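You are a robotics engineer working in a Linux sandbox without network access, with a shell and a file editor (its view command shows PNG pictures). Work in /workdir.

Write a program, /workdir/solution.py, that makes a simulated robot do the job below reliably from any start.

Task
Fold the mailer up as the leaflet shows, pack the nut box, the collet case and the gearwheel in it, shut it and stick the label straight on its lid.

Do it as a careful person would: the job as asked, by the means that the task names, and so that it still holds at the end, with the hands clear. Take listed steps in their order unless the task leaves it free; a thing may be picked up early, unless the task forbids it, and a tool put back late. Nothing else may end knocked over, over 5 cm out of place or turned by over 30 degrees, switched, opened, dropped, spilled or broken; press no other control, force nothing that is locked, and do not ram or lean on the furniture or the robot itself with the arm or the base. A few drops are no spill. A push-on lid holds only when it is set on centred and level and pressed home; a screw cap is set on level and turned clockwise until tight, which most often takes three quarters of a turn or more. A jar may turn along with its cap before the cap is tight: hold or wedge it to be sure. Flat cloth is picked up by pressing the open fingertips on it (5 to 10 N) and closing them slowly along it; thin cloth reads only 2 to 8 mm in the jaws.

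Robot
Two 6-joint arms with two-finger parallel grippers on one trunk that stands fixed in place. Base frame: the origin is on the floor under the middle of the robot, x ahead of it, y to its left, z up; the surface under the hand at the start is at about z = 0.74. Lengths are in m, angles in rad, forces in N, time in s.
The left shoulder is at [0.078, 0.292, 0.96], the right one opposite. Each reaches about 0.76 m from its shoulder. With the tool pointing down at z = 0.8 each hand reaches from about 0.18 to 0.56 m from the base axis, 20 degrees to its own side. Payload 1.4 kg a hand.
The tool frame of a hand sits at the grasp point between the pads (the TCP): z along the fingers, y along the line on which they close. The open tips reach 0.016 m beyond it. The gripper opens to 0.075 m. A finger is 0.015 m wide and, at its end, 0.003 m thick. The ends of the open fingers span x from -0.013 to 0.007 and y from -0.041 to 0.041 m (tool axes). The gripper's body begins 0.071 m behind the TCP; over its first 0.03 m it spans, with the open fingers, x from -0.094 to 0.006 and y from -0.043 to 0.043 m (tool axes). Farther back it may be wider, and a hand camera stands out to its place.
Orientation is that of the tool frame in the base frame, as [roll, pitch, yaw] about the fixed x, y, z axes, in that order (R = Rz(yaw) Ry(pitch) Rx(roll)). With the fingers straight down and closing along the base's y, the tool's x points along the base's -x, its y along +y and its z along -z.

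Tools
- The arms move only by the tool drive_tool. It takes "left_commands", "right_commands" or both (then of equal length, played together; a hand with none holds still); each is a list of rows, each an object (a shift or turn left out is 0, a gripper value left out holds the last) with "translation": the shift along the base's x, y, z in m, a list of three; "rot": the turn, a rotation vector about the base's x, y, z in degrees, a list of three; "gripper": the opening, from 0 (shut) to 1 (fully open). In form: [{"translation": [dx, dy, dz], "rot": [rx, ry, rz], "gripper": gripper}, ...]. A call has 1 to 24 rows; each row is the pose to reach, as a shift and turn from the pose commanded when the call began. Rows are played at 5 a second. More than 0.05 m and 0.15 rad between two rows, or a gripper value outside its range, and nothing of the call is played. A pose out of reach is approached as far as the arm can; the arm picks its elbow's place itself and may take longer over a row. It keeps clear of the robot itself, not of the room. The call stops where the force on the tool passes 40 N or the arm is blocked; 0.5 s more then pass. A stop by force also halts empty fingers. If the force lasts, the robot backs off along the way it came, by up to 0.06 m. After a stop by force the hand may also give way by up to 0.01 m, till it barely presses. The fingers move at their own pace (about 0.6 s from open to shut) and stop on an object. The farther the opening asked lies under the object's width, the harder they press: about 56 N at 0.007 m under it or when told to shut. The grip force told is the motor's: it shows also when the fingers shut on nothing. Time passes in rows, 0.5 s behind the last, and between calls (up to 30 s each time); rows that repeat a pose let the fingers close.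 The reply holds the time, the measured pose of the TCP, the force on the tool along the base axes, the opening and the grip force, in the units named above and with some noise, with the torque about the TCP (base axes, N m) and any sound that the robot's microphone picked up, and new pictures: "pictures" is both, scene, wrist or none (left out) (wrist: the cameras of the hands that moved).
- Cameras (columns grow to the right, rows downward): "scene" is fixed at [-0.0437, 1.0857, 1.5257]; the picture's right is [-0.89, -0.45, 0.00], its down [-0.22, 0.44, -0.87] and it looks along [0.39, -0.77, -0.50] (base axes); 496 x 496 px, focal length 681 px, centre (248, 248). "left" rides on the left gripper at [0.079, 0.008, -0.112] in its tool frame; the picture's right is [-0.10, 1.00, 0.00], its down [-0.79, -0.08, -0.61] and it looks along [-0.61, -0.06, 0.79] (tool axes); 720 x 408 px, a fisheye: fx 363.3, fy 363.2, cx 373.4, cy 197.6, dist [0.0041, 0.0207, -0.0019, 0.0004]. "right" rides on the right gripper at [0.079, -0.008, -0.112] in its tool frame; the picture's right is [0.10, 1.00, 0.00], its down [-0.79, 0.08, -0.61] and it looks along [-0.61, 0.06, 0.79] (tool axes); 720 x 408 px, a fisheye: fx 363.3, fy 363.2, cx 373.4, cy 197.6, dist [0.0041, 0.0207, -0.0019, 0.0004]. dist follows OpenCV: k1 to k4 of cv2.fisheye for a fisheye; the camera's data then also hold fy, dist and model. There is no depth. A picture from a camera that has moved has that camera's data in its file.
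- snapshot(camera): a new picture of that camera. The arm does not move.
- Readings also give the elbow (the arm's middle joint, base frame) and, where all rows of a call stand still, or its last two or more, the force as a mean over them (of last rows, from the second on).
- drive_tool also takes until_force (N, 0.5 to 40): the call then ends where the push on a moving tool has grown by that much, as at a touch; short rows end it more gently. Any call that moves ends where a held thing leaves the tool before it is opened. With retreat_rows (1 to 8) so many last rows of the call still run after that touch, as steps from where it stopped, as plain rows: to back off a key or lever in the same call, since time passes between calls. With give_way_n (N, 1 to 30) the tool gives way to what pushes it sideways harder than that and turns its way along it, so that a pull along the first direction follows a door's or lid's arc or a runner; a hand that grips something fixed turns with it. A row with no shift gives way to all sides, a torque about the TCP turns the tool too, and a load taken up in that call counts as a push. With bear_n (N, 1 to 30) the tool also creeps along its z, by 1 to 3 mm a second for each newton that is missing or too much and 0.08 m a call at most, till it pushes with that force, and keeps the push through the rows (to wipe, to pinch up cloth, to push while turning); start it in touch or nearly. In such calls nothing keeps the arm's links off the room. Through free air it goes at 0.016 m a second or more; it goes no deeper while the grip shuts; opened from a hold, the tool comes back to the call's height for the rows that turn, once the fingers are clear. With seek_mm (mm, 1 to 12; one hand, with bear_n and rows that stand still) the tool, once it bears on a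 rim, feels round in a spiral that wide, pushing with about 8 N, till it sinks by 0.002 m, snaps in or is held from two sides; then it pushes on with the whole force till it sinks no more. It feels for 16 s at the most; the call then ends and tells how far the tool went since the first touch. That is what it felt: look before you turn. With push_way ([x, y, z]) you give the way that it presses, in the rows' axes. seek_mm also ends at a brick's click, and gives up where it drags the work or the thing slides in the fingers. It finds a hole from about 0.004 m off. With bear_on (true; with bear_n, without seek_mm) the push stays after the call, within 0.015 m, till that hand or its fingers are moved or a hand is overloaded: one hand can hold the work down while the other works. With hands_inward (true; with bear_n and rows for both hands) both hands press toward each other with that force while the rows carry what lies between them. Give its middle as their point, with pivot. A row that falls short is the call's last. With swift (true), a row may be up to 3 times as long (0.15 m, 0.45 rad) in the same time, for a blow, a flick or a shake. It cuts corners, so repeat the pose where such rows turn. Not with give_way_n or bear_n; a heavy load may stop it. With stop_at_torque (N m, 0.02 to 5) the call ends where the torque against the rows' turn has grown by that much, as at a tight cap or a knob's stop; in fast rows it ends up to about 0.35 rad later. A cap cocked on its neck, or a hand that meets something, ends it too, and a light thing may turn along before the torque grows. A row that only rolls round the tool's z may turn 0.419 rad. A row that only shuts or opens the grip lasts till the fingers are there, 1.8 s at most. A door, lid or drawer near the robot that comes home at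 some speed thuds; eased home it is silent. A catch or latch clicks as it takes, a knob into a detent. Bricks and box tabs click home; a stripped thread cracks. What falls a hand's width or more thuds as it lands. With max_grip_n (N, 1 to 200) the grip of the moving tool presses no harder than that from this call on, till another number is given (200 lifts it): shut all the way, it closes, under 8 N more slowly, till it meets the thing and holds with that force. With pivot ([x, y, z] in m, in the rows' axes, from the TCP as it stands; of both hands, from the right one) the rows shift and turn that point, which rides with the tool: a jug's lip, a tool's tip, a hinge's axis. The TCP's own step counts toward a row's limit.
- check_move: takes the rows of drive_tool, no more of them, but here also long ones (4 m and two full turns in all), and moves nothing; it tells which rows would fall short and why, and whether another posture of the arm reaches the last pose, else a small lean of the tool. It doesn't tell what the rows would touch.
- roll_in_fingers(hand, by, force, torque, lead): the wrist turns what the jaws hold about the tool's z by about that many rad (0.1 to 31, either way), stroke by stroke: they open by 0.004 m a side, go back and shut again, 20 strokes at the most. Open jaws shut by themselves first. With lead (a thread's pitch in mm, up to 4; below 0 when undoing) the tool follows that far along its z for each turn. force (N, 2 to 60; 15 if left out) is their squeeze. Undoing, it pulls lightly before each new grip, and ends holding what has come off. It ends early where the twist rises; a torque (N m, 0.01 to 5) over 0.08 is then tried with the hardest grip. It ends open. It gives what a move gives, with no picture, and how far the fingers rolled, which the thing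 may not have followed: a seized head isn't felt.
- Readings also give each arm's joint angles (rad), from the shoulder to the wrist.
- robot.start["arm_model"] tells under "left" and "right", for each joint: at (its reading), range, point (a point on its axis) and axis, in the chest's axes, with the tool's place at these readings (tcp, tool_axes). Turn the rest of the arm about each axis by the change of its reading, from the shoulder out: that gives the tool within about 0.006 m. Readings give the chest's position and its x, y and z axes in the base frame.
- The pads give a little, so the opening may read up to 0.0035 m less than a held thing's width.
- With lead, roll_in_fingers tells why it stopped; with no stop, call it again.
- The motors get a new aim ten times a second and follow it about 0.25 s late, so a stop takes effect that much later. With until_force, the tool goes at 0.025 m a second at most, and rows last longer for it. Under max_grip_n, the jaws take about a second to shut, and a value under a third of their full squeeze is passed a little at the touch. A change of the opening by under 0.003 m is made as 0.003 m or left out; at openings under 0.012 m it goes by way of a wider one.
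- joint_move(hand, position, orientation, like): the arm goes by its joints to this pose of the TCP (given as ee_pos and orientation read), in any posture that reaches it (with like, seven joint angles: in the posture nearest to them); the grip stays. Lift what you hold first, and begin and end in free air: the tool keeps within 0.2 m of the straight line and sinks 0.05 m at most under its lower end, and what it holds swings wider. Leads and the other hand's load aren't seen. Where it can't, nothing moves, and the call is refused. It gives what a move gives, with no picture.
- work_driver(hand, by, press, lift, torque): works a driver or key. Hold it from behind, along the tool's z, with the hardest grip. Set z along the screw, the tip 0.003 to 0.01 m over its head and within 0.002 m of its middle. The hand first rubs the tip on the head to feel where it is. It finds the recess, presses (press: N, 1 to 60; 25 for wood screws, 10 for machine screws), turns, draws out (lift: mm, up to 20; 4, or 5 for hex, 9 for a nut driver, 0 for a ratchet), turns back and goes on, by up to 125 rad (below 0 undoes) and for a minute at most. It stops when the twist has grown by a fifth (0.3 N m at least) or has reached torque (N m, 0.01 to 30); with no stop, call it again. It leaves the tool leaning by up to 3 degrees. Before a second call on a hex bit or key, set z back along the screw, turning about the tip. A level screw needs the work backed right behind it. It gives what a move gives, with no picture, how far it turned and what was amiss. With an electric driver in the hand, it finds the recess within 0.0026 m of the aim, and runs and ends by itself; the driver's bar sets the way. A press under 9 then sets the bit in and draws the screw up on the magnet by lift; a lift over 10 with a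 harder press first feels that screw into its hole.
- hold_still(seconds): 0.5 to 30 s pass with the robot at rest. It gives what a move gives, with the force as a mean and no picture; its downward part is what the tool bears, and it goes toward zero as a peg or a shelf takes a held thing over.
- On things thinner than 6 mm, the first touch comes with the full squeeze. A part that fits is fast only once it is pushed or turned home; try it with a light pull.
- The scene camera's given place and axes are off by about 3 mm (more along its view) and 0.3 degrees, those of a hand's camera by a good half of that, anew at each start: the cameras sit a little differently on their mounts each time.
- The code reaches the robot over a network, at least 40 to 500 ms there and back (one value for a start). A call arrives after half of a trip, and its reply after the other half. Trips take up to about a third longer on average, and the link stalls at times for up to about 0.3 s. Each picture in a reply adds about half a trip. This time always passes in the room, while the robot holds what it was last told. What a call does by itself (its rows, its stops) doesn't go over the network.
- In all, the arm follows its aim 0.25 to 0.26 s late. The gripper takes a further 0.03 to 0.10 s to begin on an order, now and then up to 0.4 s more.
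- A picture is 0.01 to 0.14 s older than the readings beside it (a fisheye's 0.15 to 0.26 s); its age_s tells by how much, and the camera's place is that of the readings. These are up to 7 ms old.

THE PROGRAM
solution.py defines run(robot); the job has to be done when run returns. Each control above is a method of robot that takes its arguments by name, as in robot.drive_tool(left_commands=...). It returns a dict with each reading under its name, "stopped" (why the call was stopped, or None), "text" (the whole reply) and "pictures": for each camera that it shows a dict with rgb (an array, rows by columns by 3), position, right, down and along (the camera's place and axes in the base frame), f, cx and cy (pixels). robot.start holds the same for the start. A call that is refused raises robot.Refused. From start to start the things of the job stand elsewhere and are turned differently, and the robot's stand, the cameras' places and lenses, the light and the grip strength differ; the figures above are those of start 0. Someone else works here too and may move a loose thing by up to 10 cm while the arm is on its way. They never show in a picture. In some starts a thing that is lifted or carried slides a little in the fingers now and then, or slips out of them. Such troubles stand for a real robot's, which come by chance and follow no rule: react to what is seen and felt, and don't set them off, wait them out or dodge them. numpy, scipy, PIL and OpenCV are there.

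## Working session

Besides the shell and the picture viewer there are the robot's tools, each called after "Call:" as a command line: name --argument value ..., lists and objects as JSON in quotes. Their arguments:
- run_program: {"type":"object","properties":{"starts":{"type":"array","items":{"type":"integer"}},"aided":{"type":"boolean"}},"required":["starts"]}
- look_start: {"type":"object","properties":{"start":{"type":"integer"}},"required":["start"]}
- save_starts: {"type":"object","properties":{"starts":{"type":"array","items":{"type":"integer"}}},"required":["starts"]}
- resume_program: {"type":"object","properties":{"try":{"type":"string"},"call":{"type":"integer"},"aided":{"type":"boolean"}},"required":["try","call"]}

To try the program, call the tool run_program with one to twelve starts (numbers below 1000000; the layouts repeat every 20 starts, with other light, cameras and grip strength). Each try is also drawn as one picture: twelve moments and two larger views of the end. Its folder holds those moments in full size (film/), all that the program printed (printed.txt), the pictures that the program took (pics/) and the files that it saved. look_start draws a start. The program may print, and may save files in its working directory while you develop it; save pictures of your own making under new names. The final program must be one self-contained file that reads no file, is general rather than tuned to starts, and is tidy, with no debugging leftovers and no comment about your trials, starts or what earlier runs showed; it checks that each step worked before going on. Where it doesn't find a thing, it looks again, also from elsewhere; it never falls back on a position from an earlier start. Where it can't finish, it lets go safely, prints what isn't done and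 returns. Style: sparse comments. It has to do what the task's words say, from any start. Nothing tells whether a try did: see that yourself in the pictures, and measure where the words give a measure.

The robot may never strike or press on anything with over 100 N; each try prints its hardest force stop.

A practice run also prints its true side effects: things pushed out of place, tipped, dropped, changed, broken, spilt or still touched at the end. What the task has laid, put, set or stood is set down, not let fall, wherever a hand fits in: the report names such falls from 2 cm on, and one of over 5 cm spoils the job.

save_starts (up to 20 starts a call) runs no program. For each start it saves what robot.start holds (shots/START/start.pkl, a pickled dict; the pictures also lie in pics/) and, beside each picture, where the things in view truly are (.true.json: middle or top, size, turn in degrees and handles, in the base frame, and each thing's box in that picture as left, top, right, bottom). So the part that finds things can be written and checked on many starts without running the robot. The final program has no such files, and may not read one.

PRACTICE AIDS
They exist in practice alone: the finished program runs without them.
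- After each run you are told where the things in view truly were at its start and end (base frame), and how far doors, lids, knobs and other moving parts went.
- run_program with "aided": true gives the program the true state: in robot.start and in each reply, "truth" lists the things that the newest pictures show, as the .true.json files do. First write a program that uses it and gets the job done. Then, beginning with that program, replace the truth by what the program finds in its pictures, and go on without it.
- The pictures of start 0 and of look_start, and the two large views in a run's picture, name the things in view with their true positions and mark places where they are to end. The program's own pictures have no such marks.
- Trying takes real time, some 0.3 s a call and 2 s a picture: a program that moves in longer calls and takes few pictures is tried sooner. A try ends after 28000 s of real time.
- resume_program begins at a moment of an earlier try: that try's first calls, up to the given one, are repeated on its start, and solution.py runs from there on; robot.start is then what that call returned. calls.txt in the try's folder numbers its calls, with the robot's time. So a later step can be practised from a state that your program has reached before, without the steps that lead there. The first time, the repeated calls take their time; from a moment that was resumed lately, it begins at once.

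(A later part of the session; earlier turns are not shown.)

```bash
cd /workdir/sol; cat p4.py
```

```text
# ---------------------------------------------------------------- the job

SIZES = {'gearwheel': (39, 39), 'nut box': (56, 36), 'collet case': (60, 38)}
BERTHS = {'gearwheel': 0, 'collet case': -44, 'nut box': 44}
LID_TOP = 68
SLIDE_POINTS = [(x, 128, 0) for x in (-85, -68, 68, 85)] + [(x, 218, 0) for x in (-30, 30)]


def room_map():
    """Distance from the flat blank and from the patches where the left hand comes down beside it."""
    taken = PANEL_MAP >= 0
    taken[300 - 50:300 + 5, 300:300 + 245] = taken[300 - 105:300 + 105, 300:300 + 150] = True
    return cv2.distanceTransform(np.uint8(~taken), cv2.DIST_L2, 5)


ROOM = room_map()


def jaws(name, yaw):
    """The width of an item between the fingers, and the opening with which they come down."""
    width = SIZES[name][yaw % 180 == 0]
    return width, min(width + 24, 75)


def side_folds(name, outer, rolled):
    """A side's three hinges when its outer wall is raised and the inner one is rolled over by these angles."""
    top = np.interp(rolled, [0, 50, 120, 150, 180], [0, 4, 25, 50, 90])
    return {name + ' outer': outer, name + ' top': top, name + ' inner': rolled - top}


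class Job(Hands):
    def __init__(self, robot):
        super().__init__(robot)
        self.start, self.packed, self.label = robot.start, [], 'on the dispenser'
        self.width = self.nudges = self.failures = 0

    def steps(self):
        """Each step as (what it is, test that it is done, action, most actions)."""
        at_least = lambda hinge, angle: lambda: self.folds[hinge] >= angle
        yield 'finding the things', self.knows_bench, self.survey, 3
        yield 'clearing the bench for the blank', lambda: not self.in_the_way(), self.clear_bench, 7
        yield 'raising the front wall', at_least('front', 70), self.raise_front, 7
        yield 'raising the back wall', at_least('back', 70), self.raise_back, 8
        for arm in (self.right, self.left):
            for wall in ('back', 'front'):
                ear = f'{arm.name} {wall} ear'
                yield f'folding the {ear} in', at_least(ear, 68), partial(self.fold_ear, arm, wall), 4
            yield (f'folding the {arm.name} side', lambda: arm.name + ' outer' in self.latched,
                   partial(self.fold_side, arm), 14)
        for name in BERTHS:
            yield f'packing the {name}', lambda: name in self.packed, partial(self.pack, name), 6
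        yield 'folding the flap', at_least('flap', 72), self.fold_flap, 4
        for arm in self.arms:
            yield f'folding the {arm.name} wing', at_least(arm.name + ' wing', 80), partial(self.fold_wing, arm), 4
        yield 'shutting the lid', at_least('lid', 85), self.shut_lid, 4
        yield 'sticking the label on', lambda: self.label == 'on the lid', self.stick_label, 4

    def achieve(self, done, action, most):
        self.failures = 0
        for _ in range(most):
            if done():
                return True
            try:
                action()
            except Trouble:
                self.failures += 1
                self.start_afresh()
        return done()

    def start_afresh(self):
        self.back_off()
        self.eye.unsettle(10, 5, 4)
        for arm in (self.right, self.left):
            try:
                self.stand_by(arm.other)
                if self.knows_bench():
                    self.look(arm, first=1)
            except Trouble:
                self.back_off()

    # Finding things and making room

    def knows_bench(self):
        return self.bench is not None and len(self.loose) + len(self.packed) == len(ITEMS)

    def note_things(self, view):
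        for name in ITEMS:
            found = None if name in self.packed else find_thing(view, name, TABLE, partial(self.may_lie, name))
            if found is not None:
                self.loose[name] = found
        if view.arm is self.right:
            found = find_thing(view, 'label', TABLE + LABEL_HEIGHT, lambda p: -400 < p[1] - self.frame[1, 3] < -80)
            if found is not None:
                self.bench = on_table(*found[:2, 3])

    def may_lie(self, name, point):
        """On the bench; the pale collets in their case are not the gearwheel."""
        case = self.loose.get('collet case') if name == 'gearwheel' else None
        return (150 < point[0] < 640 and -100 < point[1] - self.frame[1, 3] < 750
                and (case is None or math.dist(case[:2, 3], point[:2]) > 30))

    def survey(self):
        """Find the blank, the items and the label, and learn from the pictures how the arms truly stand."""
        for arm in (self.right, self.left):
            view = self.snap(arm)
            if arm.opening > 70:
                self.eye.check_mount(view)
            if self.see(view, flat=True):
                self.note_things(view)
        for arm in (self.right, self.left):
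            self.stand_by(arm.other)
            for x, y, z, yaw, pitch in ((-60, 150, 220, -10, 10), (-30, 120, 150, 70, 15), (-70, 40, 110, 20, 15)):
                centre = np.clip(self.frame[:2, 3], (340, -200), (440, 100))
                G = pose([*centre + (x, arm.side * y), TABLE + z], pitched(-arm.side * yaw, pitch))
                if self.tightness(arm, [G], 0, self.blocks()) <= 0:
                    self.travel(arm, G, hold=2)
                    view = self.snap(arm)
                    if self.see(view, flat=True):
                        self.note_things(view)
        self.stand_by(self.left)
        for y in (-200, -320, -100):
            if self.bench is None:
                self.travel(self.right, pose([320, self.frame[1, 3] + y, 1000], pitched(0, 25)), hold=2)
                self.note_things(self.snap(self.right))
        self.stand_by(self.right)
        for name in ITEMS:
            if name not in self.loose:
                self.find_item(name)

    def find_item(self, name):
        """Look where it was last seen, then all over the left half of the bench."""
        last = self.loose.pop(name, None)
        spots = [] if last is None else [(last[:3, 3], 220)]
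        spots += [([x, self.frame[1, 3] + y, TABLE], 330) for x in (300, 420) for y in (280, 460, 130)]
        spots += [(self.frame[:3, 3], 260)]
        for point, distance in spots:
            view = self.look_at(self.left, point, distance)
            if view is not None:
                self.note_things(view)
            if name in self.loose:
                return self.loose[name]
        raise Trouble(f'the {name} is not to be seen')

    def spot(self, stage):
        """Where the mailer has to stand, between the robot's body, the wall, the dispenser and the leaflet."""
        x, y = self.bench[:2, 3]
        ahead, aside = {'front': ((346, 370, 388, 438), (222, 222, 222, 222)),
                        'back': ((304, 304, 315, 360), (227, 227, 235, 235)),
                        'right': ((358, 372, 380, 380), (305, 265, 245, 235)),
                        'left': ((356, 370, 375, 380), (112, 150, 215, 235)),
                        'lid': ((376, 383, 383, 383), (165, 210, 220, 235))}[stage]
        depths = 460, 510, 560, 610
        return on_table(np.interp(x, depths, ahead), y + np.interp(x, depths, aside))

    def room_for(self, name, T):
        """How far an item at this pose stays from everywhere the blank is going to be."""
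        stops = [self.frame] + [self.spot(stage) for stage in ('front', 'back', 'right', 'left')]
        frames = [between(a, b, u) for a, b in zip(stops, stops[1:]) for u in np.linspace(0, 1, 6)]
        P = np.vstack([apply(inv(frame) @ T, SHAPES[name]) for frame in frames])
        return ROOM[tuple(np.clip(P[:, :2] + 300, 0, 599).astype(int).T)].min()

    def in_the_way(self):
        return sorted((name for name, T in self.loose.items() if self.room_for(name, T) < 12),
                      key=lambda name: -self.loose[name][1, 3])

    def clear_bench(self):
        name = self.in_the_way()[0]
        self.stand_by(self.right)
        self.find_item(name)
        self.park(name)

    def grasp_pose(self, T, yaw, pitch):
        R = pitched(heading(T) + yaw, pitch)
        return pose(T[:3, 3] + (3 + 9 * sin(abs(pitch))) * UP - R @ TIP, R)

    def can_grasp(self, name, T, yaw, pitch):
        G = self.grasp_pose(T, yaw, pitch)
        return self.tightness(self.left, [G, back(G, 0, 45)], jaws(name, yaw)[1], self.blocks(6, ('table', name))) <= 0

    def grasps(self, name, T, pitches, yaws=(0, 180)):
        """The turns and pitches with which the left hand can take an item at this pose."""
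        yaws = sorted(range(0, 360, 20) if name == 'gearwheel' else yaws, key=lambda a: -cos(heading(T) + a + 55))
        return ((yaw, pitch) for pitch in pitches for yaw in yaws if self.can_grasp(name, T, yaw, pitch))

    def pick(self, name, yaw, pitch):
        arm, T = self.left, self.loose[name]
        self.travel(arm, back(self.grasp_pose(T, yaw, pitch), 0, 45), jaws(name, yaw)[1], hold=2, max_grip_n=20)
        again = find_thing(self.snap(arm), name, TABLE, partial(self.may_lie, name))
        if again is None:
            raise Trouble(f'the {name} is no longer there')
        again = min(again, again @ pose(ZERO, rz(180)), key=lambda found: gap(found, T)[1])
        if max(gap(again, T)) > 15:
            raise Trouble(f'the {name} has been moved')
        G = self.grasp_pose(again, yaw, pitch)
        self.go(arm, [back(G, 0, 25), G], hold=2, step=8)
        self.go(arm, opening=0, hold=6)
        self.width = jaws(name, yaw)[0]
        self.check_grip(name)
        self.go(arm, back(G, 0, 35), step=12)
        self.check_grip(name)

    def check_grip(self, name):
        if not (14 if name == 'gearwheel' else self.width - 7) < self.left.opening < self.width + 4:
            raise Trouble(f'the {name} is not in the fingers')

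    def park(self, name):
        """Put an item on the nearest free spot, turned so that it can be packed from there."""
        arm, T = self.left, self.loose[name]
        x, y = self.bench[:2, 3]
        spots = [on_table(a, b, turn) for a in np.arange(max(x + BENCH_EDGE + 50, 250), x - 75, 25)
                 for b in np.arange(y + 440, y + 730, 20) for turn in (-70, -40)]
        others = [other[:3, 3] for key, other in self.loose.items() if key != name]
        spots = [S for S in spots if cdist([S[:3, 3]], others or [ZERO]).min() > 75
                 and (self.latched or self.room_for(name, S) > 25)]
        spots.sort(key=lambda S: gap(S, T)[0])
        pitches = 15, 0, 30, -15
        yaw, pitch = next(chain(self.grasps(name, T, pitches), self.grasps(name, T, pitches, (90, 270)), [(None, 0)]))
        turn = 0 if yaw is None or name == 'gearwheel' else yaw % 180
        target = next((S for S in spots if self.can_grasp(name, S, 0, 35) and self.can_grasp(name, S, turn, pitch)), None)
        if target is None or yaw is None:
            raise Trouble(f'there is no room to move the {name}')
        self.pick(name, yaw, pitch)
        G = self.grasp_pose(target, turn, pitch)
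        del self.loose[name]
        try:
            self.travel(arm, back(G, 0, 35), None, step=20)
            self.check_grip(name)
            self.go(arm, G, hold=2, step=8)
            self.go(arm, opening=arm.opening + 16, hold=3)
            self.go(arm, back(G, 0, 50))
        finally:
            self.loose[name] = on_table(*apply(arm.pose(), TIP)[:2], heading(target))
        self.find_item(name)

    # Moving the mailer

    def bring_to(self, stage):
        spot = self.spot(stage)
        low, high = ((-4, -45, -12), (60, 45, 12)) if stage == 'front' else ((-8, -12, -5), (8, 12, 5))
        for slack in (1.3, 1, 1, 1.3, 2):
            off = inv(spot) @ self.frame
            off = np.array([off[0, 3], off[1, 3], heading(off)]) / slack
            if (low < off).all() and (off < high).all():
                return
            self.release()
            if self.folds['front'] < 55:
                arm = self.slide(spot @ pose([6, 0, 0]))
            else:
                arm = self.left if self.folds['right inner'] > 15 and not self.latched else self.right
                self.stand_by(arm.other)
                self.hold_front(arm, spot)
                self.release()
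            self.look(arm)
        raise Trouble('the mailer cannot be brought to its place')

    def slide(self, spot):
        """Take the flat blank lightly between the fingertips of both hands and slide it."""
        def G(arm, frame, point, out=0, up=0):
            pitch = np.interp(apply(frame, point)[0], [280, 520], [0, 26])
            edge = Edge(self, arm, (point[0], 0), arm.side * 90, abs(point[1]), pitch)
            return frame @ inv(self.frame) @ edge.at(0, 10, 56, 0, out, up + level[arm])

        def both(stations, squeeze, down, **options):
            line = stations[-1][0][:3, :3] @ (points[self.right] - points[self.left])
            self.body.move({arm: ([G(arm, frame, points[arm], *rest) for frame, *rest in stations],
                                  arm.side * squeeze * line / np.linalg.norm(line) - down * UP, None)
                            for arm in self.arms}, **options)

        for arm in self.arms:
            self.stand_by(arm)
        blocks, here, choices, level = self.blocks(8, ('table', 'mailer')), self.frame, [], dict.fromkeys(self.arms, 0)
        for share in (1, 0.7, 0.4):
            end = between(here, spot, share)
            rated = [[(max(self.tightness(arm, [G(arm, frame, point, 8) for frame in (here, end)], 56, blocks),
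                           self.bench[0, 3] + BENCH_EDGE + 20 - apply(here, point)[0]), point)
                      for point in np.array(SLIDE_POINTS) * [1, arm.side, 1]] for arm in self.arms]
            choices += [(max(a, b, 0) + abs(p[0] - q[0]) / 30 + (p[1] - q[1]) / 100 - 10 * share, end, p, q)
                        for a, p in rated[0] for b, q in rated[1] if abs(p[0] - q[0]) < 0.35 * (p[1] - q[1])]
        _, spot, *points = min(choices, key=lambda choice: choice[0])
        points = dict(zip(self.arms, points))
        for arm in self.arms:
            self.travel(arm, G(arm, here, points[arm], 9, 35), 56, hold=0, max_grip_n=40)
        both([(here, 8, 6)], 0, 0, hold=1)
        both([(here, 8)], 0, 4, hold=1, step=1)
        level = {arm: -np.clip(arm.lag()[2], -7, 7) for arm in self.arms}
        both([(here, 4), (here, 0)], 4.5, 3, hold=2, step=2)
        self.eye.expect_at(spot, 15, 6)
        both([(spot, 0)], 4.5, 2.5, hold=3, step=5, turn=1.5)
        both([(spot, 0)], 0, 0, hold=2)
        both([(spot, 8, 4), (spot, 12, 40)], 0, 0, step=10)
        self.frame = spot
        self.stand_by(self.left)
        return self.right

    def hold_front(self, arm, spot):
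        """Pinch the front wall from the side, carry the mailer to this spot and hold it down there."""
        def G(z):
            wall = pose([-51.5, 0, 0], ry(min(self.folds['front'], 90) - 90))
            return self.frame @ wall @ inv(self.frame) @ self.tip_at(arm, 0, arm.side * 45, z, -arm.side * 90, 48)
< truncated lines 302-441 >
...gle, wall: np.interp(angle, [0, 35], [standing, 90])}
            return self.touch(arm, ear, end * x, arm.side * 119, R, folds, gap)

        G = path(start, 10)[0]
        self.travel(arm, back(G, 40, 15), hold=0, max_grip_n=20)
        self.go(arm, G, hold=1, step=15)
        angles = [start] + [a for a in (10, 20, 30, 45, 60, 75, 90, 105, 120, 130, 143) if a > start + 3]
        self.go(arm, [path(a)[0] for a in angles], [path(a)[1] * (0.7 + a / 150) for a in angles], step=8, hold=1)
        self.body.wait(7)
        self.go(arm, [path(a)[0] for a in (120, 100, 80, 68)] + [path(64, 4)[0]], [ZERO], step=20)
        self.go(arm, back(arm.goal, 50, 30))
        self.look(arm, ear, wall)

    def stand_wall(self, arm, wall):
        """Nudge a wall upright; the friction in its crease keeps it there."""
        end, start = 1 if wall == 'back' else -1, self.folds[wall]
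        R = leaning(arm.side, 5, 90, 30) if wall == 'back' else leaning(arm.side, 100, 87, 40)
        spot = (arm.name + ' wing', 148, arm.side * 88) if wall == 'back' else (wall, -83.5, arm.side * 70)
        G = lambda angle, gap=0: self.touch(arm, *spot, R, {wall: angle}, gap)[0]
        beside = self.shifted(G(start, 12), 0, arm.side * 50, 10)
        self.travel(arm, beside, hold=0)
        self.go(arm, G(start, 12), hold=1)
        self.go(arm, [G(start), G(94)], (-1.5 * end, 0, 0), hold=3, step=6)
        self.go(arm, [G(start, 12), beside], [ZERO])
        self.eye.expect(wall, 82, 8)

    def fold_side(self, arm):
        """One action toward a latched side: crease the inner wall, then the outer one, then roll it over."""
        self.hold_for(arm)
        name, s = arm.name, arm.side
        outer, inner = self.folds[name + ' outer'], self.folds[name + ' inner'] + self.folds[name + ' top']
        slanting = [wall for wall in ('back', 'front') if self.folds[wall] < (80 if inner < 8 or self.failures else 68)]
        if slanting and self.nudges < 2 + self.failures:
            self.nudges += 1
            for wall in slanting:
                self.stand_wall(arm, wall)
        elif inner < 8:
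            self.eye.expect(name + ' inner', 20, 12)
            self.pry(arm, (-33, s * 153.5), s * 90, 64.6, 50, 8)
        elif inner < 70 and outer < 8:
            self.eye.expect(name + ' inner', 88, 28)
            self.eye.expect(name + ' top', 5, 2)
            self.swing(arm, (-25, s * 155.1), 63, inner + 1, 170, lambda a: np.interp(a, [90, 150], [25, 10]), 1.2, 18, 6)
        elif outer < 8:
            self.eye.expect(name + ' outer', 20, 12)
            self.swing(arm, (-28, s * 83.2), 72.5, 1, 52, lambda a: 18, 2.5, 22, 2)
        elif outer < 36:
            self.eye.expect(name + ' outer', 50, 14)
            self.swing(arm, (-28, s * 83.2), 72.5, outer + 1, 92, lambda a: 25, 2.5, 24, 6)
        else:
            self.eye.expect(name + ' outer', 55, 14)
            self.eye.expect(name + ' inner', 92, 10)
            self.eye.expect(name + ' top', 15, 12)
            self.roll_over(arm, outer, inner)
            self.latch(arm)
        self.look(arm, name + ' outer', name + ' inner')

    def roll_over(self, arm, outer, rolled):
        """Straddle the side with the open fingers, stand it up and roll the inner wall down."""
        name, s = arm.name, arm.side

        def station(outer, rolled, roll=None, opening=None):
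            T = unfold(pose(), side_folds(name, outer, rolled))
            inside, outside = apply(T[name + ' inner'], [8, s * 197, 0]), apply(T[name + ' outer'], [8, s * 131, 0])
            _, y, z = inside - [*outside[:2], min(outside[2], inside[2])]
            roll, opening = roll or math.degrees(math.atan2(z, abs(y))), opening or math.hypot(y, z)
            return self.place(arm, inside + 3 * abs(cos(outer + rolled)) * UP, rx(-s * roll) @ pitched(0, 33),
                              [-3, -s * opening / 2, 16]), opening

        G = station(outer, rolled, 37, 72)[0]
        self.travel(arm, back(G, 45, 20), 72, hold=0, max_grip_n=14)
        self.go(arm, back(G, 12), hold=1)
        for stations, force in (([(outer, rolled, 37, 72), (outer + 5, rolled + 2)], (0, 0, -0.5)),
                                ([(70, rolled), (90, rolled)], (0, -s * 1.2, -0.5)),
                                ([(90, 130)], (0, -s * 0.7, -1)), ([(90, 150)], (0, 0, -0.5))):
            poses, openings = zip(*(station(*values) for values in stations))
            self.go(arm, [arm.goal, *poses], force, [arm.opening, *openings], hold=2, step=5, turn=5)
            if np.linalg.norm(self.lag(arm)) > 18 or arm.opening > openings[-1] + 9:
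                raise Trouble('the inner wall does not go down')

    def latch(self, arm):
        """Press the ridge with the gripper's rail, the wall just enclosed by the fingers, till its tab clicks home."""
        s, clicks = arm.side, self.body.clicks
        G = lambda z, y=82, pitch=42: self.place(arm, [-24, s * y, z], pitched(0, pitch), RAIL)
        self.go(arm, self.place(arm, [4, s * 76, 40], pitched(0, 38), [4, 0, 16]), ZERO, 30, hold=1)
        self.go(arm, G(79, 80), hold=1, step=6)
        self.go(arm, G(71), -4 * UP, 21, step=1, hold=1)
        if arm.opening > 30:
            raise Trouble('the wall is not between the fingers')
        for opening, forces in ((10.7, (22, 26, 30, 33)), (11.5, (27, 31, 34, 34))):
            self.go(arm, G(70), (2, 0, -13), 18, hold=4, max_grip_n=200)
            self.go(arm, opening=opening, hold=5)
            for force in forces:
                self.go(arm, G(70), (force / 5, 0, -force), hold=4)
                self.go(arm, [G(70, pitch=46), G(70)], hold=2, turn=0.7)  # rocking frees the pads' friction
                if self.body.clicks > clicks:
                    break
            else:
                continue
            self.latched += [f'{arm.name} {part}' for part in ('outer', 'top', 'inner')]
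            for hinge in ('front', 'back', arm.name + ' front ear', arm.name + ' back ear'):
                self.eye.expect(hinge, 89, 1.5)
            self.go(arm, opening=15, hold=5)
            break
        self.go(arm, G(76), ZERO, hold=3)
        self.go(arm, opening=30, hold=3, max_grip_n=20)
        self.go(arm, [G(100), back(G(110), 40)])
        if self.body.clicks == clicks:
            raise Trouble('the tab does not click home')

    # Packing, shutting and labelling

    def pack(self, name):
        arm, y = self.left, BERTHS[name]
        self.release()
        self.bring_to('lid')
        self.stand_by(self.right)
        T = self.find_item(name)
        if (np.abs(apply(inv(self.frame), T[:3, 3])[:2]) < (45, 70)).all():
            return self.count_packed(name)
        grasp = next(self.grasps(name, T, [35]), None)
        if grasp is None:
            return self.park(name)
        self.pick(name, *grasp)
        G = lambda x, z: self.tip_at(arm, x, y, z, 0, 35, 12 * np.sign(y))
        self.travel(arm, self.tip_at(arm, -25, 150, 125, 0, 35), None, hold=0, step=25)
        self.go(arm, [G(-20, 110), G(-10, 85)], step=25)
        self.check_grip(name)
        self.go(arm, [G(-1, 60), G(-1, 12)], hold=2, step=12)
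        self.check_grip(name)
        if self.lag(arm)[2] < -26:
            raise Trouble(f'the {name} does not go down')
        self.go(arm, opening=arm.opening + 9, hold=3)
        self.count_packed(name)
        self.go(arm, [G(-1, 60), G(-10, 85), G(-20, 110)], step=25)
        self.look(arm)

    def count_packed(self, name):
        self.packed.append(name)
        del self.loose[name]

    def fold_flap(self):
        self.bring_to('lid')
        arm, wing = self.right, self.tip_at(self.left, 50, 98, 122, -90, 50)
        if not self.holds_at(self.left, wing):
            self.release()
            self.travel(self.left, back(wing, 60), 50, hold=0, max_grip_n=22)
            self.go(self.left, wing, hold=2, step=15)
            self.pinch(self.left, 22)
            self.go(self.left, wing, -5 * UP, hold=3)
            self.take_hold(self.left, (50, 98))

        def path(angle, gap=0):
            yaw = np.interp(angle, [0, 90], [5, 25])
            R = leaning(arm.side, yaw, yaw, np.interp(angle, [0, 60, 110, 150], [30, 26, 36, 52]))
            return self.touch(arm, 'flap', np.interp(angle, [0, 40, 90], [251.5, 257.5, 261.5]), 0, R,
                              {'flap': angle, 'lid': 1}, gap)

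        start = self.folds['flap']
        self.expect(flap=(85, 28), lid=(2, 5), left_wing=(0, 5))
        self.fold_in(arm, path, start, 155, 1.8, 5, (0, 0, 40), (-80, -30, 0))
        self.release()
        self.look(arm, 'flap', 'lid', first=1)

    def fold_wing(self, arm):
        wing, s = arm.name + ' wing', arm.side
        self.release()
        self.stand_by(arm)
        self.hold_front(arm.other, self.spot('lid'))
        self.look(arm, 'lid', wing)

        def path(angle, gap=0):
            toward = np.interp(angle, [0, 60, 100, 145], [88, 82, 65, 45])
            R = leaning(s, toward - np.interp(angle, [0, 80], [30, 75]), toward, np.interp(angle, [0, 70, 130], [48, 60, 66]))
            folds = {wing: angle, 'lid': np.interp(angle, [0, 20, 90, 130], [self.folds['lid'], 4, 3, -2])}
            return self.touch(arm, wing, np.interp(angle, [0, 60], [158.5, 147.5]), s * 109.5, R, folds, gap)

        start = self.folds[wing]
        self.eye.expect(wing, 92, 30)
        self.expect(lid=(1, 4))
        self.fold_in(arm, path, start, 166, 2.2, 6, (0, s * 60, 30), (-30, s * 60, 30))
        self.look(arm, wing)

    def shut_lid(self):
        """One hand draws the lid down by its ridge while the other guides the flap behind the front wall."""
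        self.release()
        self.bring_to('lid')
        arm, guide = self.left, self.right
        self.stand_by(guide)
        start, flap = self.folds['lid'], self.folds['flap']

        def ridge(lid, up=0):
            yaw = np.interp(lid, [10, 40], [35, 56])
            point = apply(unfold(pose(), {'back': 89, 'lid': lid})['lid'], [217, 18, 0]) + up * UP
            return self.place(arm, point, leaning(1, yaw, yaw, np.interp(lid, [0, 30, 50, 70], [66, 64, 62, 60])), [4, 0, -6])

        def nose(lid, angle, gap=0):
            R = leaning(-1, 62, 62, np.interp(lid + angle, [125, 165], [54, 60]))
            return self.touch(guide, 'flap', np.interp(lid, [50, 64], [261.5, 249.5]), -24, R, {'lid': lid, 'flap': angle}, gap)

        self.expect(lid=(80, 25), flap=(92, 6))
        self.travel(arm, ridge(start, 35), hold=0, max_grip_n=20)
        self.go(arm, ridge(start, 15), hold=1)
        angles = [start] + [a for a in (3, 6, 10, 15, 20, 25, 30, 35, 40, 46) if a > start]
        self.go(arm, [ridge(a) for a in angles], [(3.1 - a / 55) * np.array([-sin(18), 0, -cos(18)]) for a in angles],
                step=4, hold=1)
        self.folds['lid'] = 46
        G = nose(46, flap, 10)[0]
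        self.travel(guide, self.shifted(G, -30, -50, 20), hold=0, max_grip_n=20)
        self.go(guide, G, hold=1)
        stations = (46, flap), (46, 100), (46, 110), (46, 118), (50, 117), (54, 115), (58, 113), (62, 112), (66, 111)
        poses, ways = zip(*(nose(*station) for station in stations))
        self.body.move({arm: self.plan(arm, [ridge(lid) for lid, _ in stations], [(-1, 0, -1.8)]),
                        guide: self.plan(guide, list(poses), 1.3 * np.array(ways))}, step=3, hold=1)
        self.go(guide, self.shifted(guide.goal, -40, -50, 20), [ZERO])
        self.go(arm, [ridge(72), ridge(78)], -2.5 * UP, step=4, hold=1)
        self.go(arm, ridge(78, 15), [ZERO], hold=1)
        self.go(arm, self.tip_at(arm, -35, 0, 110, -28, 30))
        self.press_lid(arm, -35, 0, 10, 4, -28)
        self.look(guide, 'lid', first=1)

    def press_lid(self, arm, x, y, force, seconds, yaw, stay=False):
        G = lambda z: self.tip_at(arm, x, y, LID_TOP + z, yaw, 30)
        self.go(arm, G(28))
        self.go(arm, G(0), -3 * UP, step=3, hold=1)
        if self.lag(arm)[2] < -9:
            raise Trouble('the lid does not go down')
        self.go(arm, G(0), -force * UP, hold=3)
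        self.body.wait(seconds)
        if not stay:
            self.go(arm, G(35), [ZERO])

    def find_label(self, arm, point, height):
        """The label's pose near this point, with its length pointing away from the robot."""
        for nth in range(3):
            view = self.look_at(arm, [*point[:2], height], 230, nth)
            found = view and find_thing(view, 'label', height, lambda p: math.dist(p[:2], point[:2]) < 120)
            if found is not None:
                return pose(found[:3, 3], rz((heading(found) + 90) % 180 - 90))
        return None

    def stick_label(self):
        self.release()
        arm, helper = self.right, self.left
        self.stand_by(helper)
        label = self.find_label(arm, self.bench[:3, 3], TABLE + LABEL_HEIGHT)
        if label is None:
            raise Trouble('the label is not to be seen')
        R = rz(65) @ ry(-72) @ rz(-90) @ DOWN
        grip = pose([-29, -19, 0] - R @ TIP, R)
        arm.contact = TIP
        self.travel(arm, back(label @ grip, 45), 30, max_grip_n=20)
        self.go(arm, label @ grip, hold=2, step=10)
        self.go(arm, opening=0, hold=5)
        self.go(arm, [label @ pose(shift) @ grip for shift in ((-5, 0, 12), (-12, 0, 30), (-50, 0, 50))], step=4)
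        self.label = 'in the hand'
        self.look(helper, 'lid', first=1)
        R = rz(62) @ ry(-74) @ rz(-90) @ DOWN
        G = lambda z, x=0, y=0: self.place(arm, [x - 29, y - 19, LID_TOP + z], R)
        self.travel(arm, G(70, 20, -60), None, hold=0, step=20)
        self.go(arm, G(55, 4, 2), hold=2, step=20)
        self.snap(helper)
        self.go(arm, [G(35, 4, 2), G(20, 1.3, 0.7), G(8), G(4)], hold=1, step=3)
        self.snap(helper)
        self.travel(helper, self.tip_at(helper, 25, 10, LID_TOP + 45, -60, 30), hold=0)
        self.press_lid(helper, 25, 10, 7, 0.5, -60)
        self.press_lid(helper, -5, 12, 7, 0.5, -60, stay=True)
        self.go(arm, opening=12, hold=3)
        self.go(arm, [G(10), G(10, -5, -40)], step=2)
        self.go(arm, G(60, -10, -80))
        self.go(helper, back(helper.goal, 0, 35), [ZERO])
        self.stand_by(arm)
        for x, y in ((-32, -20), (-34, 14), (0, -15), (30, -18)):
            self.press_lid(helper, x, y, 7, 0.5, -45)
        self.look(helper, 'lid')
        label = self.find_label(helper, self.frame[:3, 3], TABLE + LID_TOP)
        if label is not None:
            self.label = 'on the lid'

    def finish(self):
        self.back_off()
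        for arm in self.arms:
            self.stand_by(arm)


def run(robot):
    job = Job(robot)
    try:
        for what, done, action, most in job.steps():
            if not job.achieve(done, action, most):
                print(f'Not done: {what}, and all that follows.')
                break
        else:
            print('The mailer is folded, packed, shut and labelled.')
        job.finish()
    except Trouble as trouble:
        print('Stopped:', trouble)
```

```bash
cd /workdir/sol; sed -n 296,445p p4.py
```

```text
    def hold_front(self, arm, spot):
        """Pinch the front wall from the side, carry the mailer to this spot and hold it down there."""
        def G(z):
            wall = pose([-51.5, 0, 0], ry(min(self.folds['front'], 90) - 90))
            return self.frame @ wall @ inv(self.frame) @ self.tip_at(arm, 0, arm.side * 45, z, -arm.side * 90, 48)

        if self.holds_at(arm, G(50)):
            return
        self.release()
        self.travel(arm, back(G(85), 20), 40, hold=0, max_grip_n=22)
        self.go(arm, [back(G(70), 10), G(50)], hold=2, step=15)
        self.pinch(arm, 22)
        self.frame = spot
        self.eye.expect_at(spot, 8, 4)
        self.go(arm, G(52), hold=3, step=10, turn=3)
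        self.go(arm, G(50), -(8 if len(self.latched) == 6 else 1) * UP, hold=3)
        self.take_hold(arm, (-51.5, arm.side * 45))

    # Front and back wall

    def raise_front(self):
        self.bring_to('front')
        arm, start = self.right, self.folds['front']
        if start < 8:
            self.press(self.left, 20, 24, -82, 42, roll=-16)
            self.expect(front=(16, 10))
            self.pry(arm, (-51.5, -34), 180, 65, 52, 10, 1.7)
        else:
            self.press(self.left, 20, 68, -86, 40, roll=-8)
            self.expect(front=(78, 28), left_front_ear=(-8, 8), right_front_ear=(-8, 8))
            edge, depth = Edge(self, arm, (-51.5, -48), 180, 65, 26), np.clip(65 * sin(start) - 3, 2, 22)
            G = lambda angle, out=0, up=1: edge.at(angle, 8, 60, depth, out, up)
            self.travel(arm, G(start, 14, depth + 20), 60, hold=0, max_grip_n=40)
            self.go(arm, G(start, 14), hold=1, step=8)
            self.go(arm, G(start), edge.force(0, 3 + 2 * cos(start)), hold=2)
            angles = np.linspace(start, 78, int((78 - start) / 5) + 2)[1:]
            self.go(arm, [G(a) for a in angles], [edge.force(a / 2, 3 * cos(a) + 2.5, 1) for a in angles], hold=1)
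            face = lambda angle, up=0: edge.at(angle, 8, 60, up=up, inset=15)
            self.overfold(arm, lambda a: (face(a), edge.way(a + 90)), [90, 110, 120, 132, 140, 147])
            self.go(arm, [face(a) for a in (110, 85, 68)], [ZERO], hold=2)
            self.go(arm, face(68, 70))
        self.look(arm, 'front', first=1)

    def raise_back(self):
        self.bring_to('back')
        if self.folds['back'] >= 28:
            self.push_back()
        elif self.folds['right wing'] >= 7:
            self.lift_back()
        else:
            self.stand_by(self.right)
            self.press(self.left, 150, 18, -70, 32)
            self.expect(right_wing=(14, 10))
            self.pry(self.right, (178, -72.5), -90, 55.5, 42, 8)
        self.look(self.right, 'back', 'lid', 'right wing')

    def lift_back(self):
        """Use the right wing as a handle to lift the lid and the back wall."""
        arm, start = self.right, min(self.folds['right wing'], 45)
        self.press(self.left, 150, 18, -70, 32)
        self.expect(right_wing=(10, 18))
        edge, depth = Edge(self, arm, (178, -72.5), -90, 55.5, 14), min(55.5 * sin(start) + 1.5, 25)
        self.travel(arm, edge.at(start, 12, 54, depth, 12, 35), 54, hold=0, max_grip_n=7)
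        self.go(arm, edge.at(start, 12, 54, depth, 10, 5), hold=1)
        self.go(arm, edge.at(start, 12, 54, depth, 10), -3 * UP, hold=1, step=1.5)
        self.go(arm, edge.at(start, 12, 54, depth), edge.force(0, 5) - 2 * UP, hold=2)
        angles = np.linspace(start, 55, 9)[1:]
        self.go(arm, [edge.at(a, np.interp(a, [20, 55], [12, 35]), 54, np.interp(a, [30, 55], [depth, 20])) for a in angles],
                [edge.force(a / 2, np.interp(a, [10, 40], [5, 2]), 0.7) for a in angles], hold=1)
        openings = [54, 41, 28, 17, 6]
        self.go(arm, [edge.at(55, 35, opening, 20, up=1) for opening in openings], [ZERO], openings)
        self.pinch(arm, 7)
        self.press(self.left, -3, 45, -90, 35, 18)
        self.expect(back=(38, 16), lid=(0, 4), right_back_ear=(0, 4), left_back_ear=(0, 4))

        def G(wall, wing, skew):
            along = np.array([-sin(skew), cos(skew), 0])
            T = unfold(pose(), {'back': wall, 'right wing': wing})['right wing']
            return self.place(arm, apply(T, [177, -116, 1.5]), T[:3, :3] @ np.c_[np.cross(UP, along), UP, along], [-3, 0, 8])

        angles = [2, 5, 8, 12, 16, 20, *range(25, 66, 5), *range(68, 89, 4)]
        self.go(arm, [G(a, np.interp(a, [0, 55, 88], [55, 42, 8]), np.interp(a, [0, 88], [-14, 44])) for a in angles],
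                [(1 + a / 100) * np.array([-sin(a), 0, cos(a)]) for a in angles], hold=1)
        self.go(arm, G(88, -3, 44), hold=2, max_grip_n=20)
        self.body.wait(5)
        self.go(arm, [G(80, -3, 44), G(72, 0, 44), G(66, 3, 42)], [ZERO], hold=1)
        self.go(arm, opening=60, hold=2)
        self.go(arm, back(arm.goal, 50))

    def push_back(self):
        """Hook the flap's edge, draw the lid over and stroke down it to the back wall."""
        arm = self.right
        self.press(self.left, 0, 188, -90, 38, 20)
        x, _, z = apply(unfold(pose(), self.folds)['flap'], [273.5, 0, 1.5]) - [51.5, 0, 1.5]
        start, reach = math.degrees(math.atan2(z, x)), math.hypot(x, z)
        self.expect(back=(80, 16), lid=(4, 6), flap=(2, 5), right_back_ear=(0, 5), left_back_ear=(0, 5))
        way = lambda a: np.array([cos(a), 0, sin(a)])

        def G(radius, angle, yaw=0, pitch=0, depth=0):
            return self.place(arm, [51.5, 5, 1.5] + radius * way(angle), pitched(yaw, pitch), [4, 0, 16 - depth])

        self.travel(arm, G(reach + 23, start + 5, 20, 30), hold=0, max_grip_n=20)
        self.go(arm, G(reach + 18, start, 20, np.interp(start, [40, 75], [34, 22]), 28), hold=1)
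        angles = np.linspace(start, 100, 9)
        self.go(arm, [G(reach - (a - start) / 20, a, 20 - (a - start) / 4, np.interp(a, [40, 75, 100], [32, 20, 4]), 28)
                      for a in angles], [0.9 * way(a + 90) - np.interp(a, [50, 80], [1, 0]) * way(a) for a in angles], hold=1)
        stroke = (192, 110), (150, 108), (105, 112), (97, 125), (75, 122), (57, 120)
        self.go(arm, [G(*station) for station in stroke], [1.8 * way(210)], step=12, hold=1)
        self.overfold(arm, lambda a: (G(55, a), way(a + 90)), [125, 130, 136, 142])
        self.go(arm, [G(58, 115), G(65, 95), G(90, 80), G(130, 70, 0, 5), G(190, 66, 0, 15), G(250, 68, 10, 25)],
                [ZERO], step=20)

    # Ears and sides

    def hold_for(self, arm):
        """The other hand holds the mailer down while this one works on its side."""
        self.bring_to(arm.name)
        if arm is self.right:
            return self.press(self.left, -8, 55, -90, 38, 20)
        G = lambda z: self.place(self.right, [-24, -80, z], pitched(0, 41), RAIL)
        if not self.holds_at(self.right, G(68)):
            self.release()
            self.travel(self.right, back(G(110), 40), 30, hold=0, max_grip_n=22)
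            self.go(self.right, [G(100), G(74)], hold=1, step=15)
            self.go(self.right, G(69), -4 * UP, step=1)
            self.pinch(self.right, 22)
            self.right.torque = self.frame[:3, :3] @ [-700, 0, 0]
            self.go(self.right, G(68), (2, 0, -20), hold=5)
            self.take_hold(self.right, (-10, -80))

    def fold_ear(self, arm, wall):
        self.hold_for(arm)
        ear, end = f'{arm.name} {wall} ear', 1 if wall == 'back' else -1
        start, standing = self.folds[ear], self.folds[wall]
        self.eye.expect(ear, 80, 28)
        self.eye.expect(wall, standing, 1 if self.latched else 9)

        def path(angle, gap=0):
            if wall == 'front':
                R = leaning(arm.side, np.interp(angle, [0, 60], [115, 92]), 87, 45)
            else:
                R = leaning(arm.side, *(np.interp(angle, [-8, 20, 50, 90, 120, 143], values) for values in (
                    [45, 28, 2, -35, -42, -60], [90, 80, 70, 55, 56, 50], [38, 50, 52, 52, 53, 48])))
            x = 51.5 + np.interp(angle, [45, 130], [13, 21 + 4 * end])
            folds = {ear: angle, wall: np.interp(angle, [0, 35], [standing, 90])}
            return self.touch(arm, ear, end * x, arm.side * 119, R, folds, gap)

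        G = path(start, 10)[0]
        self.travel(arm, back(G, 40, 15), hold=0, max_grip_n=20)
```

```bash
cd /workdir/sol; cat p3.py
```

```text
# ---------------------------------------------------------------- hands at the bench

ZERO = np.zeros(3)
RAIL = np.array([4, 0, -65.0])
CAMERA = np.array([79, 0, -112.0])
SHUT_FINGERS = np.array([(x, y, z) for z in range(16, -45, -2)
                         for x in np.linspace(np.interp(z, [-44, -20, 0, 16], [-75, -42, -22, -9]), 4, 7)
                         for y in np.interp(z, [-44, -20, 0, 16], [17, 10, 6, 3]) * np.array([1, -1])])
LABEL_HEIGHT = 66
# The bench as it lies round the dispenser: front edge, foot of the leaflet, and the blocks to keep clear of.
BENCH_EDGE, LEAFLET = -320, np.array([-25, 365, 0])
FIXTURES = [(pose(), (-43, -30, 60), (45, 30, 68)), (pose(), (-12, -40, 0), (60, 40, 66)),
            (pose(), (60, -42, 0), (148, 42, 82)), (pose(), (180, -900, 0), (400, 900, 900)),
            (pose(), (-400, -900, 0), (180, -270, 110)), (pose(LEAFLET, ry(27)), (0, 0, 0), (150, 420, 298))]
# Where the fingertips stand for a look at the mailer: x, y, z, inward yaw and pitch.
STANDS = [(-50, 130, 170, 0, 10), (-20, 170, 170, 65, 20), (-30, 60, 250, 0, 0), (-90, 150, 130, 35, 15)]


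class Edge:
    """Poses that put a finger on the free edge of a panel, which leaves its hinge toward an azimuth."""

    def __init__(self, hands, arm, hinge, azimuth, length, pitch):
        self.hands, self.arm, self.hinge, self.axes = hands, arm, np.r_[hinge, 0], rz(azimuth)
        self.length, self.turn = length, pitched(90 if azimuth < 0 else -90, pitch)
        self.offset = np.zeros(3)

    def way(self, angle):
        return self.axes @ [cos(angle), 0, sin(angle)]

    def at(self, angle, lean, opening, depth=0, out=0, up=0, inset=0):
        """Open jaws touch with the pad of the outer finger, shut ones with their back."""
        R = self.axes @ ry(lean) @ self.turn
        y = np.sign(self.way(0) @ R[:, 1]) * (opening / 2 if opening else -3 - 0.19 * depth)
        point = self.hinge + (self.length - inset) * self.way(angle) + out * self.way(0) + up * UP + self.offset
        return self.hands.place(self.arm, point, R, [4 - depth / 3, y, 16 - depth])

    def settle(self, way):
        """Take the place where the finger has come to rest as the true one along this way."""
        self.offset -= way * np.clip(way @ self.hands.lag(self.arm), -7, 7)

    def force(self, angle, push, lift=0):
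        """A push toward the hinge, aimed at the holding hand so that the blank does not turn."""
        force = lift * self.way(angle + 90) - push * self.way(angle)
        ahead, aside, _ = (self.hands.held - self.hinge - self.length * self.way(angle)) @ self.axes
        return force + self.axes[:, 1] * 0.45 * (self.way(0) @ force) * aside / ahead


class Hands:
    """Looking, moving and the basic handling of card. Points and forces are in the mailer's frame."""

    def __init__(self, robot):
        self.body = Body(robot)
        self.left, self.right = self.arms = self.body.arms
        self.eye = Tracker(self.arms)
        self.frame, self.folds = on_table(400, 0), self.eye.folds
        self.bench, self.loose, self.latched = None, {}, []
        self.holder = self.held = self.hold_pose = None

    def place(self, arm, point, R, contact=TIP):
        arm.contact = np.array(contact, float)
        return self.frame @ pose(point - R @ arm.contact, R)

    def tip_at(self, arm, x, y, z, yaw, pitch, roll=0):
        """The lowest corner of the fingertips is at height z."""
        R = pitched(yaw, pitch, roll)
        return self.place(arm, [x, y, z + 9 * abs(R[2, 0]) + 2 * abs(R[2, 1])], R)

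    def shifted(self, T, *shift):
        return pose(self.frame[:3, :3] @ shift) @ T

    def lag(self, arm):
        return arm.lag() @ self.frame[:3, :3]

    def plan(self, arm, path=None, force=None, opening=None):
        path = [arm.goal] if path is None else path if isinstance(path, list) else [path]
        return path, force if force is None else np.array(force, float) @ self.frame[:3, :3].T, opening

    def go(self, arm, path=None, force=None, opening=None, **options):
        self.body.move({arm: self.plan(arm, path, force, opening)}, **options)

    def blocks(self, margin=15, without=()):
        found = [block(pose(), (-200, -470, 0), (TRUNK[0], 470, TRUNK[1]), margin / 2)]
        found += [block(pose(arm.points[0] * [1, 1, 0]), (-60, -60, 0), (60, 60, 1020), margin) for arm in self.arms]
        if 'table' not in without:
            found.append(block(pose(), (0, -900, 0), (1000, 900, TABLE), margin + 5))
        if self.bench is not None:
            found += [block(self.bench @ T, low, high, margin + 5) for T, low, high in FIXTURES]
        found += [block(T, SHAPES[name].min(0) * [1, 1, 0], SHAPES[name].max(0) * [1, 1, 0] + 17 * UP, margin)
                  for name, T in self.loose.items() if name not in without]
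        if 'mailer' not in without:
            found += [block(T, [*PANELS[name][3].min(0), 0], [*PANELS[name][3].max(0), CARD], margin)
                      for name, T in unfold(self.frame, self.folds).items()]
        return found

    def tightness(self, arm, poses, opening, blocks):
        """Positive where the arm lacks reach or room at one of these poses."""
        Q, miss = map(np.array, zip(*map(arm.posture, poses)))
        return max(self.body.intrusion(arm, Q, opening, blocks).max(), 3 * miss.max() - 3)

    def first_free(self, arm, poses, opening, blocks):
        return next((G for G in poses if self.tightness(arm, [G], opening, blocks) <= 0), None)

    def travel(self, arm, G, opening=0, hold=1, **options):
        """Go through free air; with no opening given, the grip stays."""
        self.body.get_in_step(arm)
        path, excess = self.body.route(arm, G, max(opening or 0, arm.opening), self.blocks())
        if excess > 16:
            raise Trouble(f'the {arm.name} hand has no free way')
        self.go(arm, path, [ZERO], opening, hold=hold, **options)

    def stand_by(self, arm):
        spots = (pose([x, self.frame[1, 3] + arm.side * y, 990], pitched(-arm.side * 15, 0))
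                 for y in (270, 220, 330, 170) for x in (300, 260, 340))
        G = self.first_free(arm, spots, 0, self.blocks(25))
        if G is not None and gap(G, arm.goal)[0] > 30:
            self.travel(arm, G, hold=0)

    def snap(self, arm):
        return View(arm, self.body.call('snapshot', camera=arm.name)['pictures'][arm.name])

    def see(self, view, flat=False):
        """Take in one picture of the mailer."""
        before = [arm.pose() for arm in self.arms]
        for hinge in self.latched:
            self.eye.expect(hinge, 90, 0.7)
        seen = self.eye.observe_flat(view) if flat else self.eye.observe([view])
        for arm, T in zip(self.arms, before):
            arm.goal = arm.pose() @ inv(T) @ arm.goal
        self.frame, self.folds = self.eye.frame, self.eye.folds
        return seen

    def expect(self, **folds):
        """Each hinge is given its likely angle after the next action, and the doubt about that."""
        for name, (angle, doubt) in folds.items():
            self.eye.expect(name.replace('_', ' '), angle, doubt)

    def look(self, arm, *hinges, first=0):
        """Look at the mailer, and again from elsewhere while it or one of these hinges stays in doubt."""
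        self.eye.unsettle(*((2, 1, 1.5) if self.holder else (5, 2.5, 1.5)))
        self.folds, seen = self.eye.folds, False
        for x, y, z, yaw, pitch in [STANDS[first]] + STANDS[:first] + STANDS[first + 1:]:
            tries = (self.tip_at(arm, x + dx, arm.side * y, z + dz, -arm.side * yaw, pitch)
                     for dx, dz in ((0, 0), (-30, 20), (30, 20), (0, 50)))
            G = self.first_free(arm, tries, 0, self.blocks())
            if G is None:
                continue
            self.travel(arm, G, hold=2)
            seen |= self.see(self.snap(arm))
            if seen and all(self.eye.doubt_of(hinge) < 3.5 for hinge in hinges):
                return
        if not seen:
            raise Trouble('the mailer cannot be made out')

    def look_at(self, arm, point, distance, nth=0):
        """A picture with this point of the room well clear of the fingers, or None if no pose allows it."""
        offset = CAMERA + distance * np.array([-sin(19), 0, cos(19)])
        turns = [(0, 5), (45, 5), (0, 25), (90, 5), (0, -12), (45, 25), (45, -12), (-35, 10), (0, 40)]
        G = self.first_free(arm, (pose(point - R @ offset, R) for R in (pitched(-arm.side * yaw, pitch)
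                                  for yaw, pitch in turns[nth:] + turns[:nth])), 0, self.blocks())
        if G is not None:
            self.travel(arm, G, hold=2)
            return self.snap(arm)

    def take_hold(self, arm, point):
        self.holder, self.held, self.hold_pose = arm, np.r_[point, 0], arm.goal

    def holds_at(self, arm, G):
        return self.holder is arm and gap(self.hold_pose, G)[0] < 9

    def release(self):
        arm, self.holder = self.holder, None
        if arm:
            arm.torque = ZERO
            self.go(arm, force=ZERO, hold=2)
            if arm.opening > 1.2:
                self.go(arm, opening=32, hold=3)
            self.go(arm, back(arm.goal, 45, 35))

    def back_off(self):
        """Let go of whatever is held and draw both hands into free air."""
        self.holder = None
        for arm in self.arms:
            arm.torque = ZERO
            for way in ((45, 30), (0, 60), (30, 0), (0, 40)):
                if self.body.intrusion(arm, arm.ik(arm.goal, arm.q)[0], arm.opening, self.blocks(10))[0] <= 0:
                    break
                try:
                    self.go(arm, None, [ZERO], arm.opening + 14 if arm.opening > 1.2 else None, hold=3)
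                    self.go(arm, back(arm.goal, *way), step=12)
                except Trouble:
                    continue

    def press(self, arm, x, y, yaw, pitch, force=22, roll=0):
        """Hold the mailer down with the shut fingertips."""
        G = lambda z: self.tip_at(arm, x, y, z, yaw, pitch, roll)
        if self.holds_at(arm, G(3)):
            return
        self.release()
        self.travel(arm, back(G(32), 20), hold=0, max_grip_n=30)
        self.go(arm, G(10), hold=1)
        levers = arm.jacobian(arm.q)[1][2]
        force = min(force, 4000 / np.abs(levers[3:]).max(), 122 / (levers ** 2 / STIFFNESS).sum())
        self.go(arm, G(3), -4 * UP, step=1.5)
        self.go(arm, G(3), -force * UP, hold=5)
        self.take_hold(arm, (x, y))

    def pinch(self, arm, force):
        self.go(arm, opening=0, hold=5, max_grip_n=force)
        if arm.opening < 1.2:
            raise Trouble(f'the {arm.name} hand has missed the card')

    def touch(self, arm, panel, x, y, R, folds, gap=0):
        """The shut fingers against a panel's outer face with their tip over (x, y); also the way they push."""
        T = unfold(pose(), {**self.folds, **folds})[panel]
        tip = apply(T, [x, y, 0])
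        P = apply(inv(T), tip + (SHUT_FINGERS - TIP) @ R.T)
        cell = np.clip(P[:, :2] + 300.5, 0, 599).astype(int)
        deepest = P[PANEL_MAP[cell[:, 0], cell[:, 1]] == list(PANELS).index(panel), 2].max()
        return self.place(arm, tip - T[:3, 2] * (deepest + gap), R), T[:3, 2]

    def follow(self, arm, path, angles, push, most, extra=lambda a: 0, size=3, gain=0.15, within=6, tries=3):
        """Push along an arc, a piece at a time and harder where the hand trails. path gives pose and direction."""
        for i in range(0, len(angles), size):
            piece = angles[i:i + size]
            for _ in range(tries):
                poses, ways = zip(*map(path, piece))
                self.go(arm, list(poses), [push * way + extra(a) for a, way in zip(piece, ways)], hold=1)
                lag, piece = self.lag(arm) @ ways[-1], piece[-1:]
                push = np.clip(push + gain * max(lag, -8), 0.5, most)
                if lag < within:
                    break
            if lag > 25:
                raise Trouble('a panel does not give way')

    def overfold(self, arm, path, angles):
        """Bend a wall far enough for its crease to stay."""
        self.follow(arm, path, angles, 4, 12, size=len(angles), gain=0.7, within=1, tries=5)
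        self.body.wait(8)

    def pry(self, arm, hinge, azimuth, length, top, push, lift=1):
        """Lift a flat panel a little, by the friction of one pad on its edge."""
        edge, down = Edge(self, arm, hinge, azimuth, length, 1), -4 * UP
        G = lambda angle, out=0, up=0: edge.at(angle, 10, 36, 0, out, up)
        self.travel(arm, G(0, 9, 35), 36, hold=0, max_grip_n=40)
        self.go(arm, G(0, 6, 6), hold=1)
        self.go(arm, G(0, 6), down, hold=1, step=1)
        edge.settle(UP)
        for out, force in ((2, edge.force(0, 6) + 0.8 * down), (0, edge.force(0, push) + 0.6 * down)):
            self.go(arm, G(0, out), force, hold=4)
            edge.settle(edge.way(0))
        angles = [0, 1, 3, 6, *range(10, top + 1, 5)]
        self.go(arm, [G(a) for a in angles], [edge.force(a, push * (1 - a / 200), lift + a / 35) for a in angles], hold=1)
        self.body.wait(2)
        self.go(arm, G(top), ZERO, hold=1)
        self.go(arm, [G(top * (1 - k / 8), 2 + 3 * k) for k in range(5)] + [G(top / 2, 20, 35)])

    def swing(self, arm, hinge, length, start, top, lean, push, deep, seconds):
        """Take a side panel by its free edge with the shut fingers and push it round."""
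        edge, flat = Edge(self, arm, hinge, arm.side * 90, length, 21), start < 6
        depth = min(length * sin(start) + 1.5, deep)
        down, out, inward = -3 * UP * (depth < deep), 5 if flat else 10, 5 if flat else 3.5

        def G(angle, out=0, up=0):
            over = angle > 103 - lean(angle)
            return edge.at(angle, lean(angle), 0, 0 if over else depth, out, up, depth if over else 0)

        self.travel(arm, G(start, out + 6, 35), hold=0, max_grip_n=20)
        self.go(arm, G(start, out, 5), hold=1)
        if depth < deep:
            self.go(arm, G(start, out), down, hold=1, step=1)
            edge.settle(UP)
        self.go(arm, [G(start, out - 1), G(start, 2)], edge.force(0, inward) + 0.6 * down, hold=2, step=1.5)
        if flat:
            edge.settle(edge.way(0))
        angles = [start, start + 2, start + 5, *np.arange(start + 10, top - 2, 5), top]
        self.follow(arm, lambda a: (G(a), edge.way(a + 90)), angles, push, 7, size=4,
                    extra=lambda a: edge.force(a, np.interp(a, [min(start, 44), 45, 65], [inward, 2, 0])))
        self.body.wait(seconds)
        rest = 0.62 * top - 14
        self.go(arm, [G(a) for a in np.linspace(top, rest, 6)] + [G(rest, 10, 3), G(rest, 20, 50)], [ZERO])

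    def fold_in(self, arm, path, start, top, push, most, come, leave):
        """Push a flap of the lid round by its face, far enough to stay at a right angle."""
        G = path(start, 13)[0]
        self.travel(arm, self.shifted(G, *come), hold=0, max_grip_n=20)
        self.go(arm, G, hold=1)
        self.follow(arm, path, [start, *np.arange(start + 5, top - 5, 10), top], push, most)
        self.body.wait(5)
        self.go(arm, [path(a)[0] for a in (150, 130, 110, 95, 80)] + [path(75, 8)[0]], [ZERO], step=20)
        self.go(arm, self.shifted(arm.goal, *leave))
```

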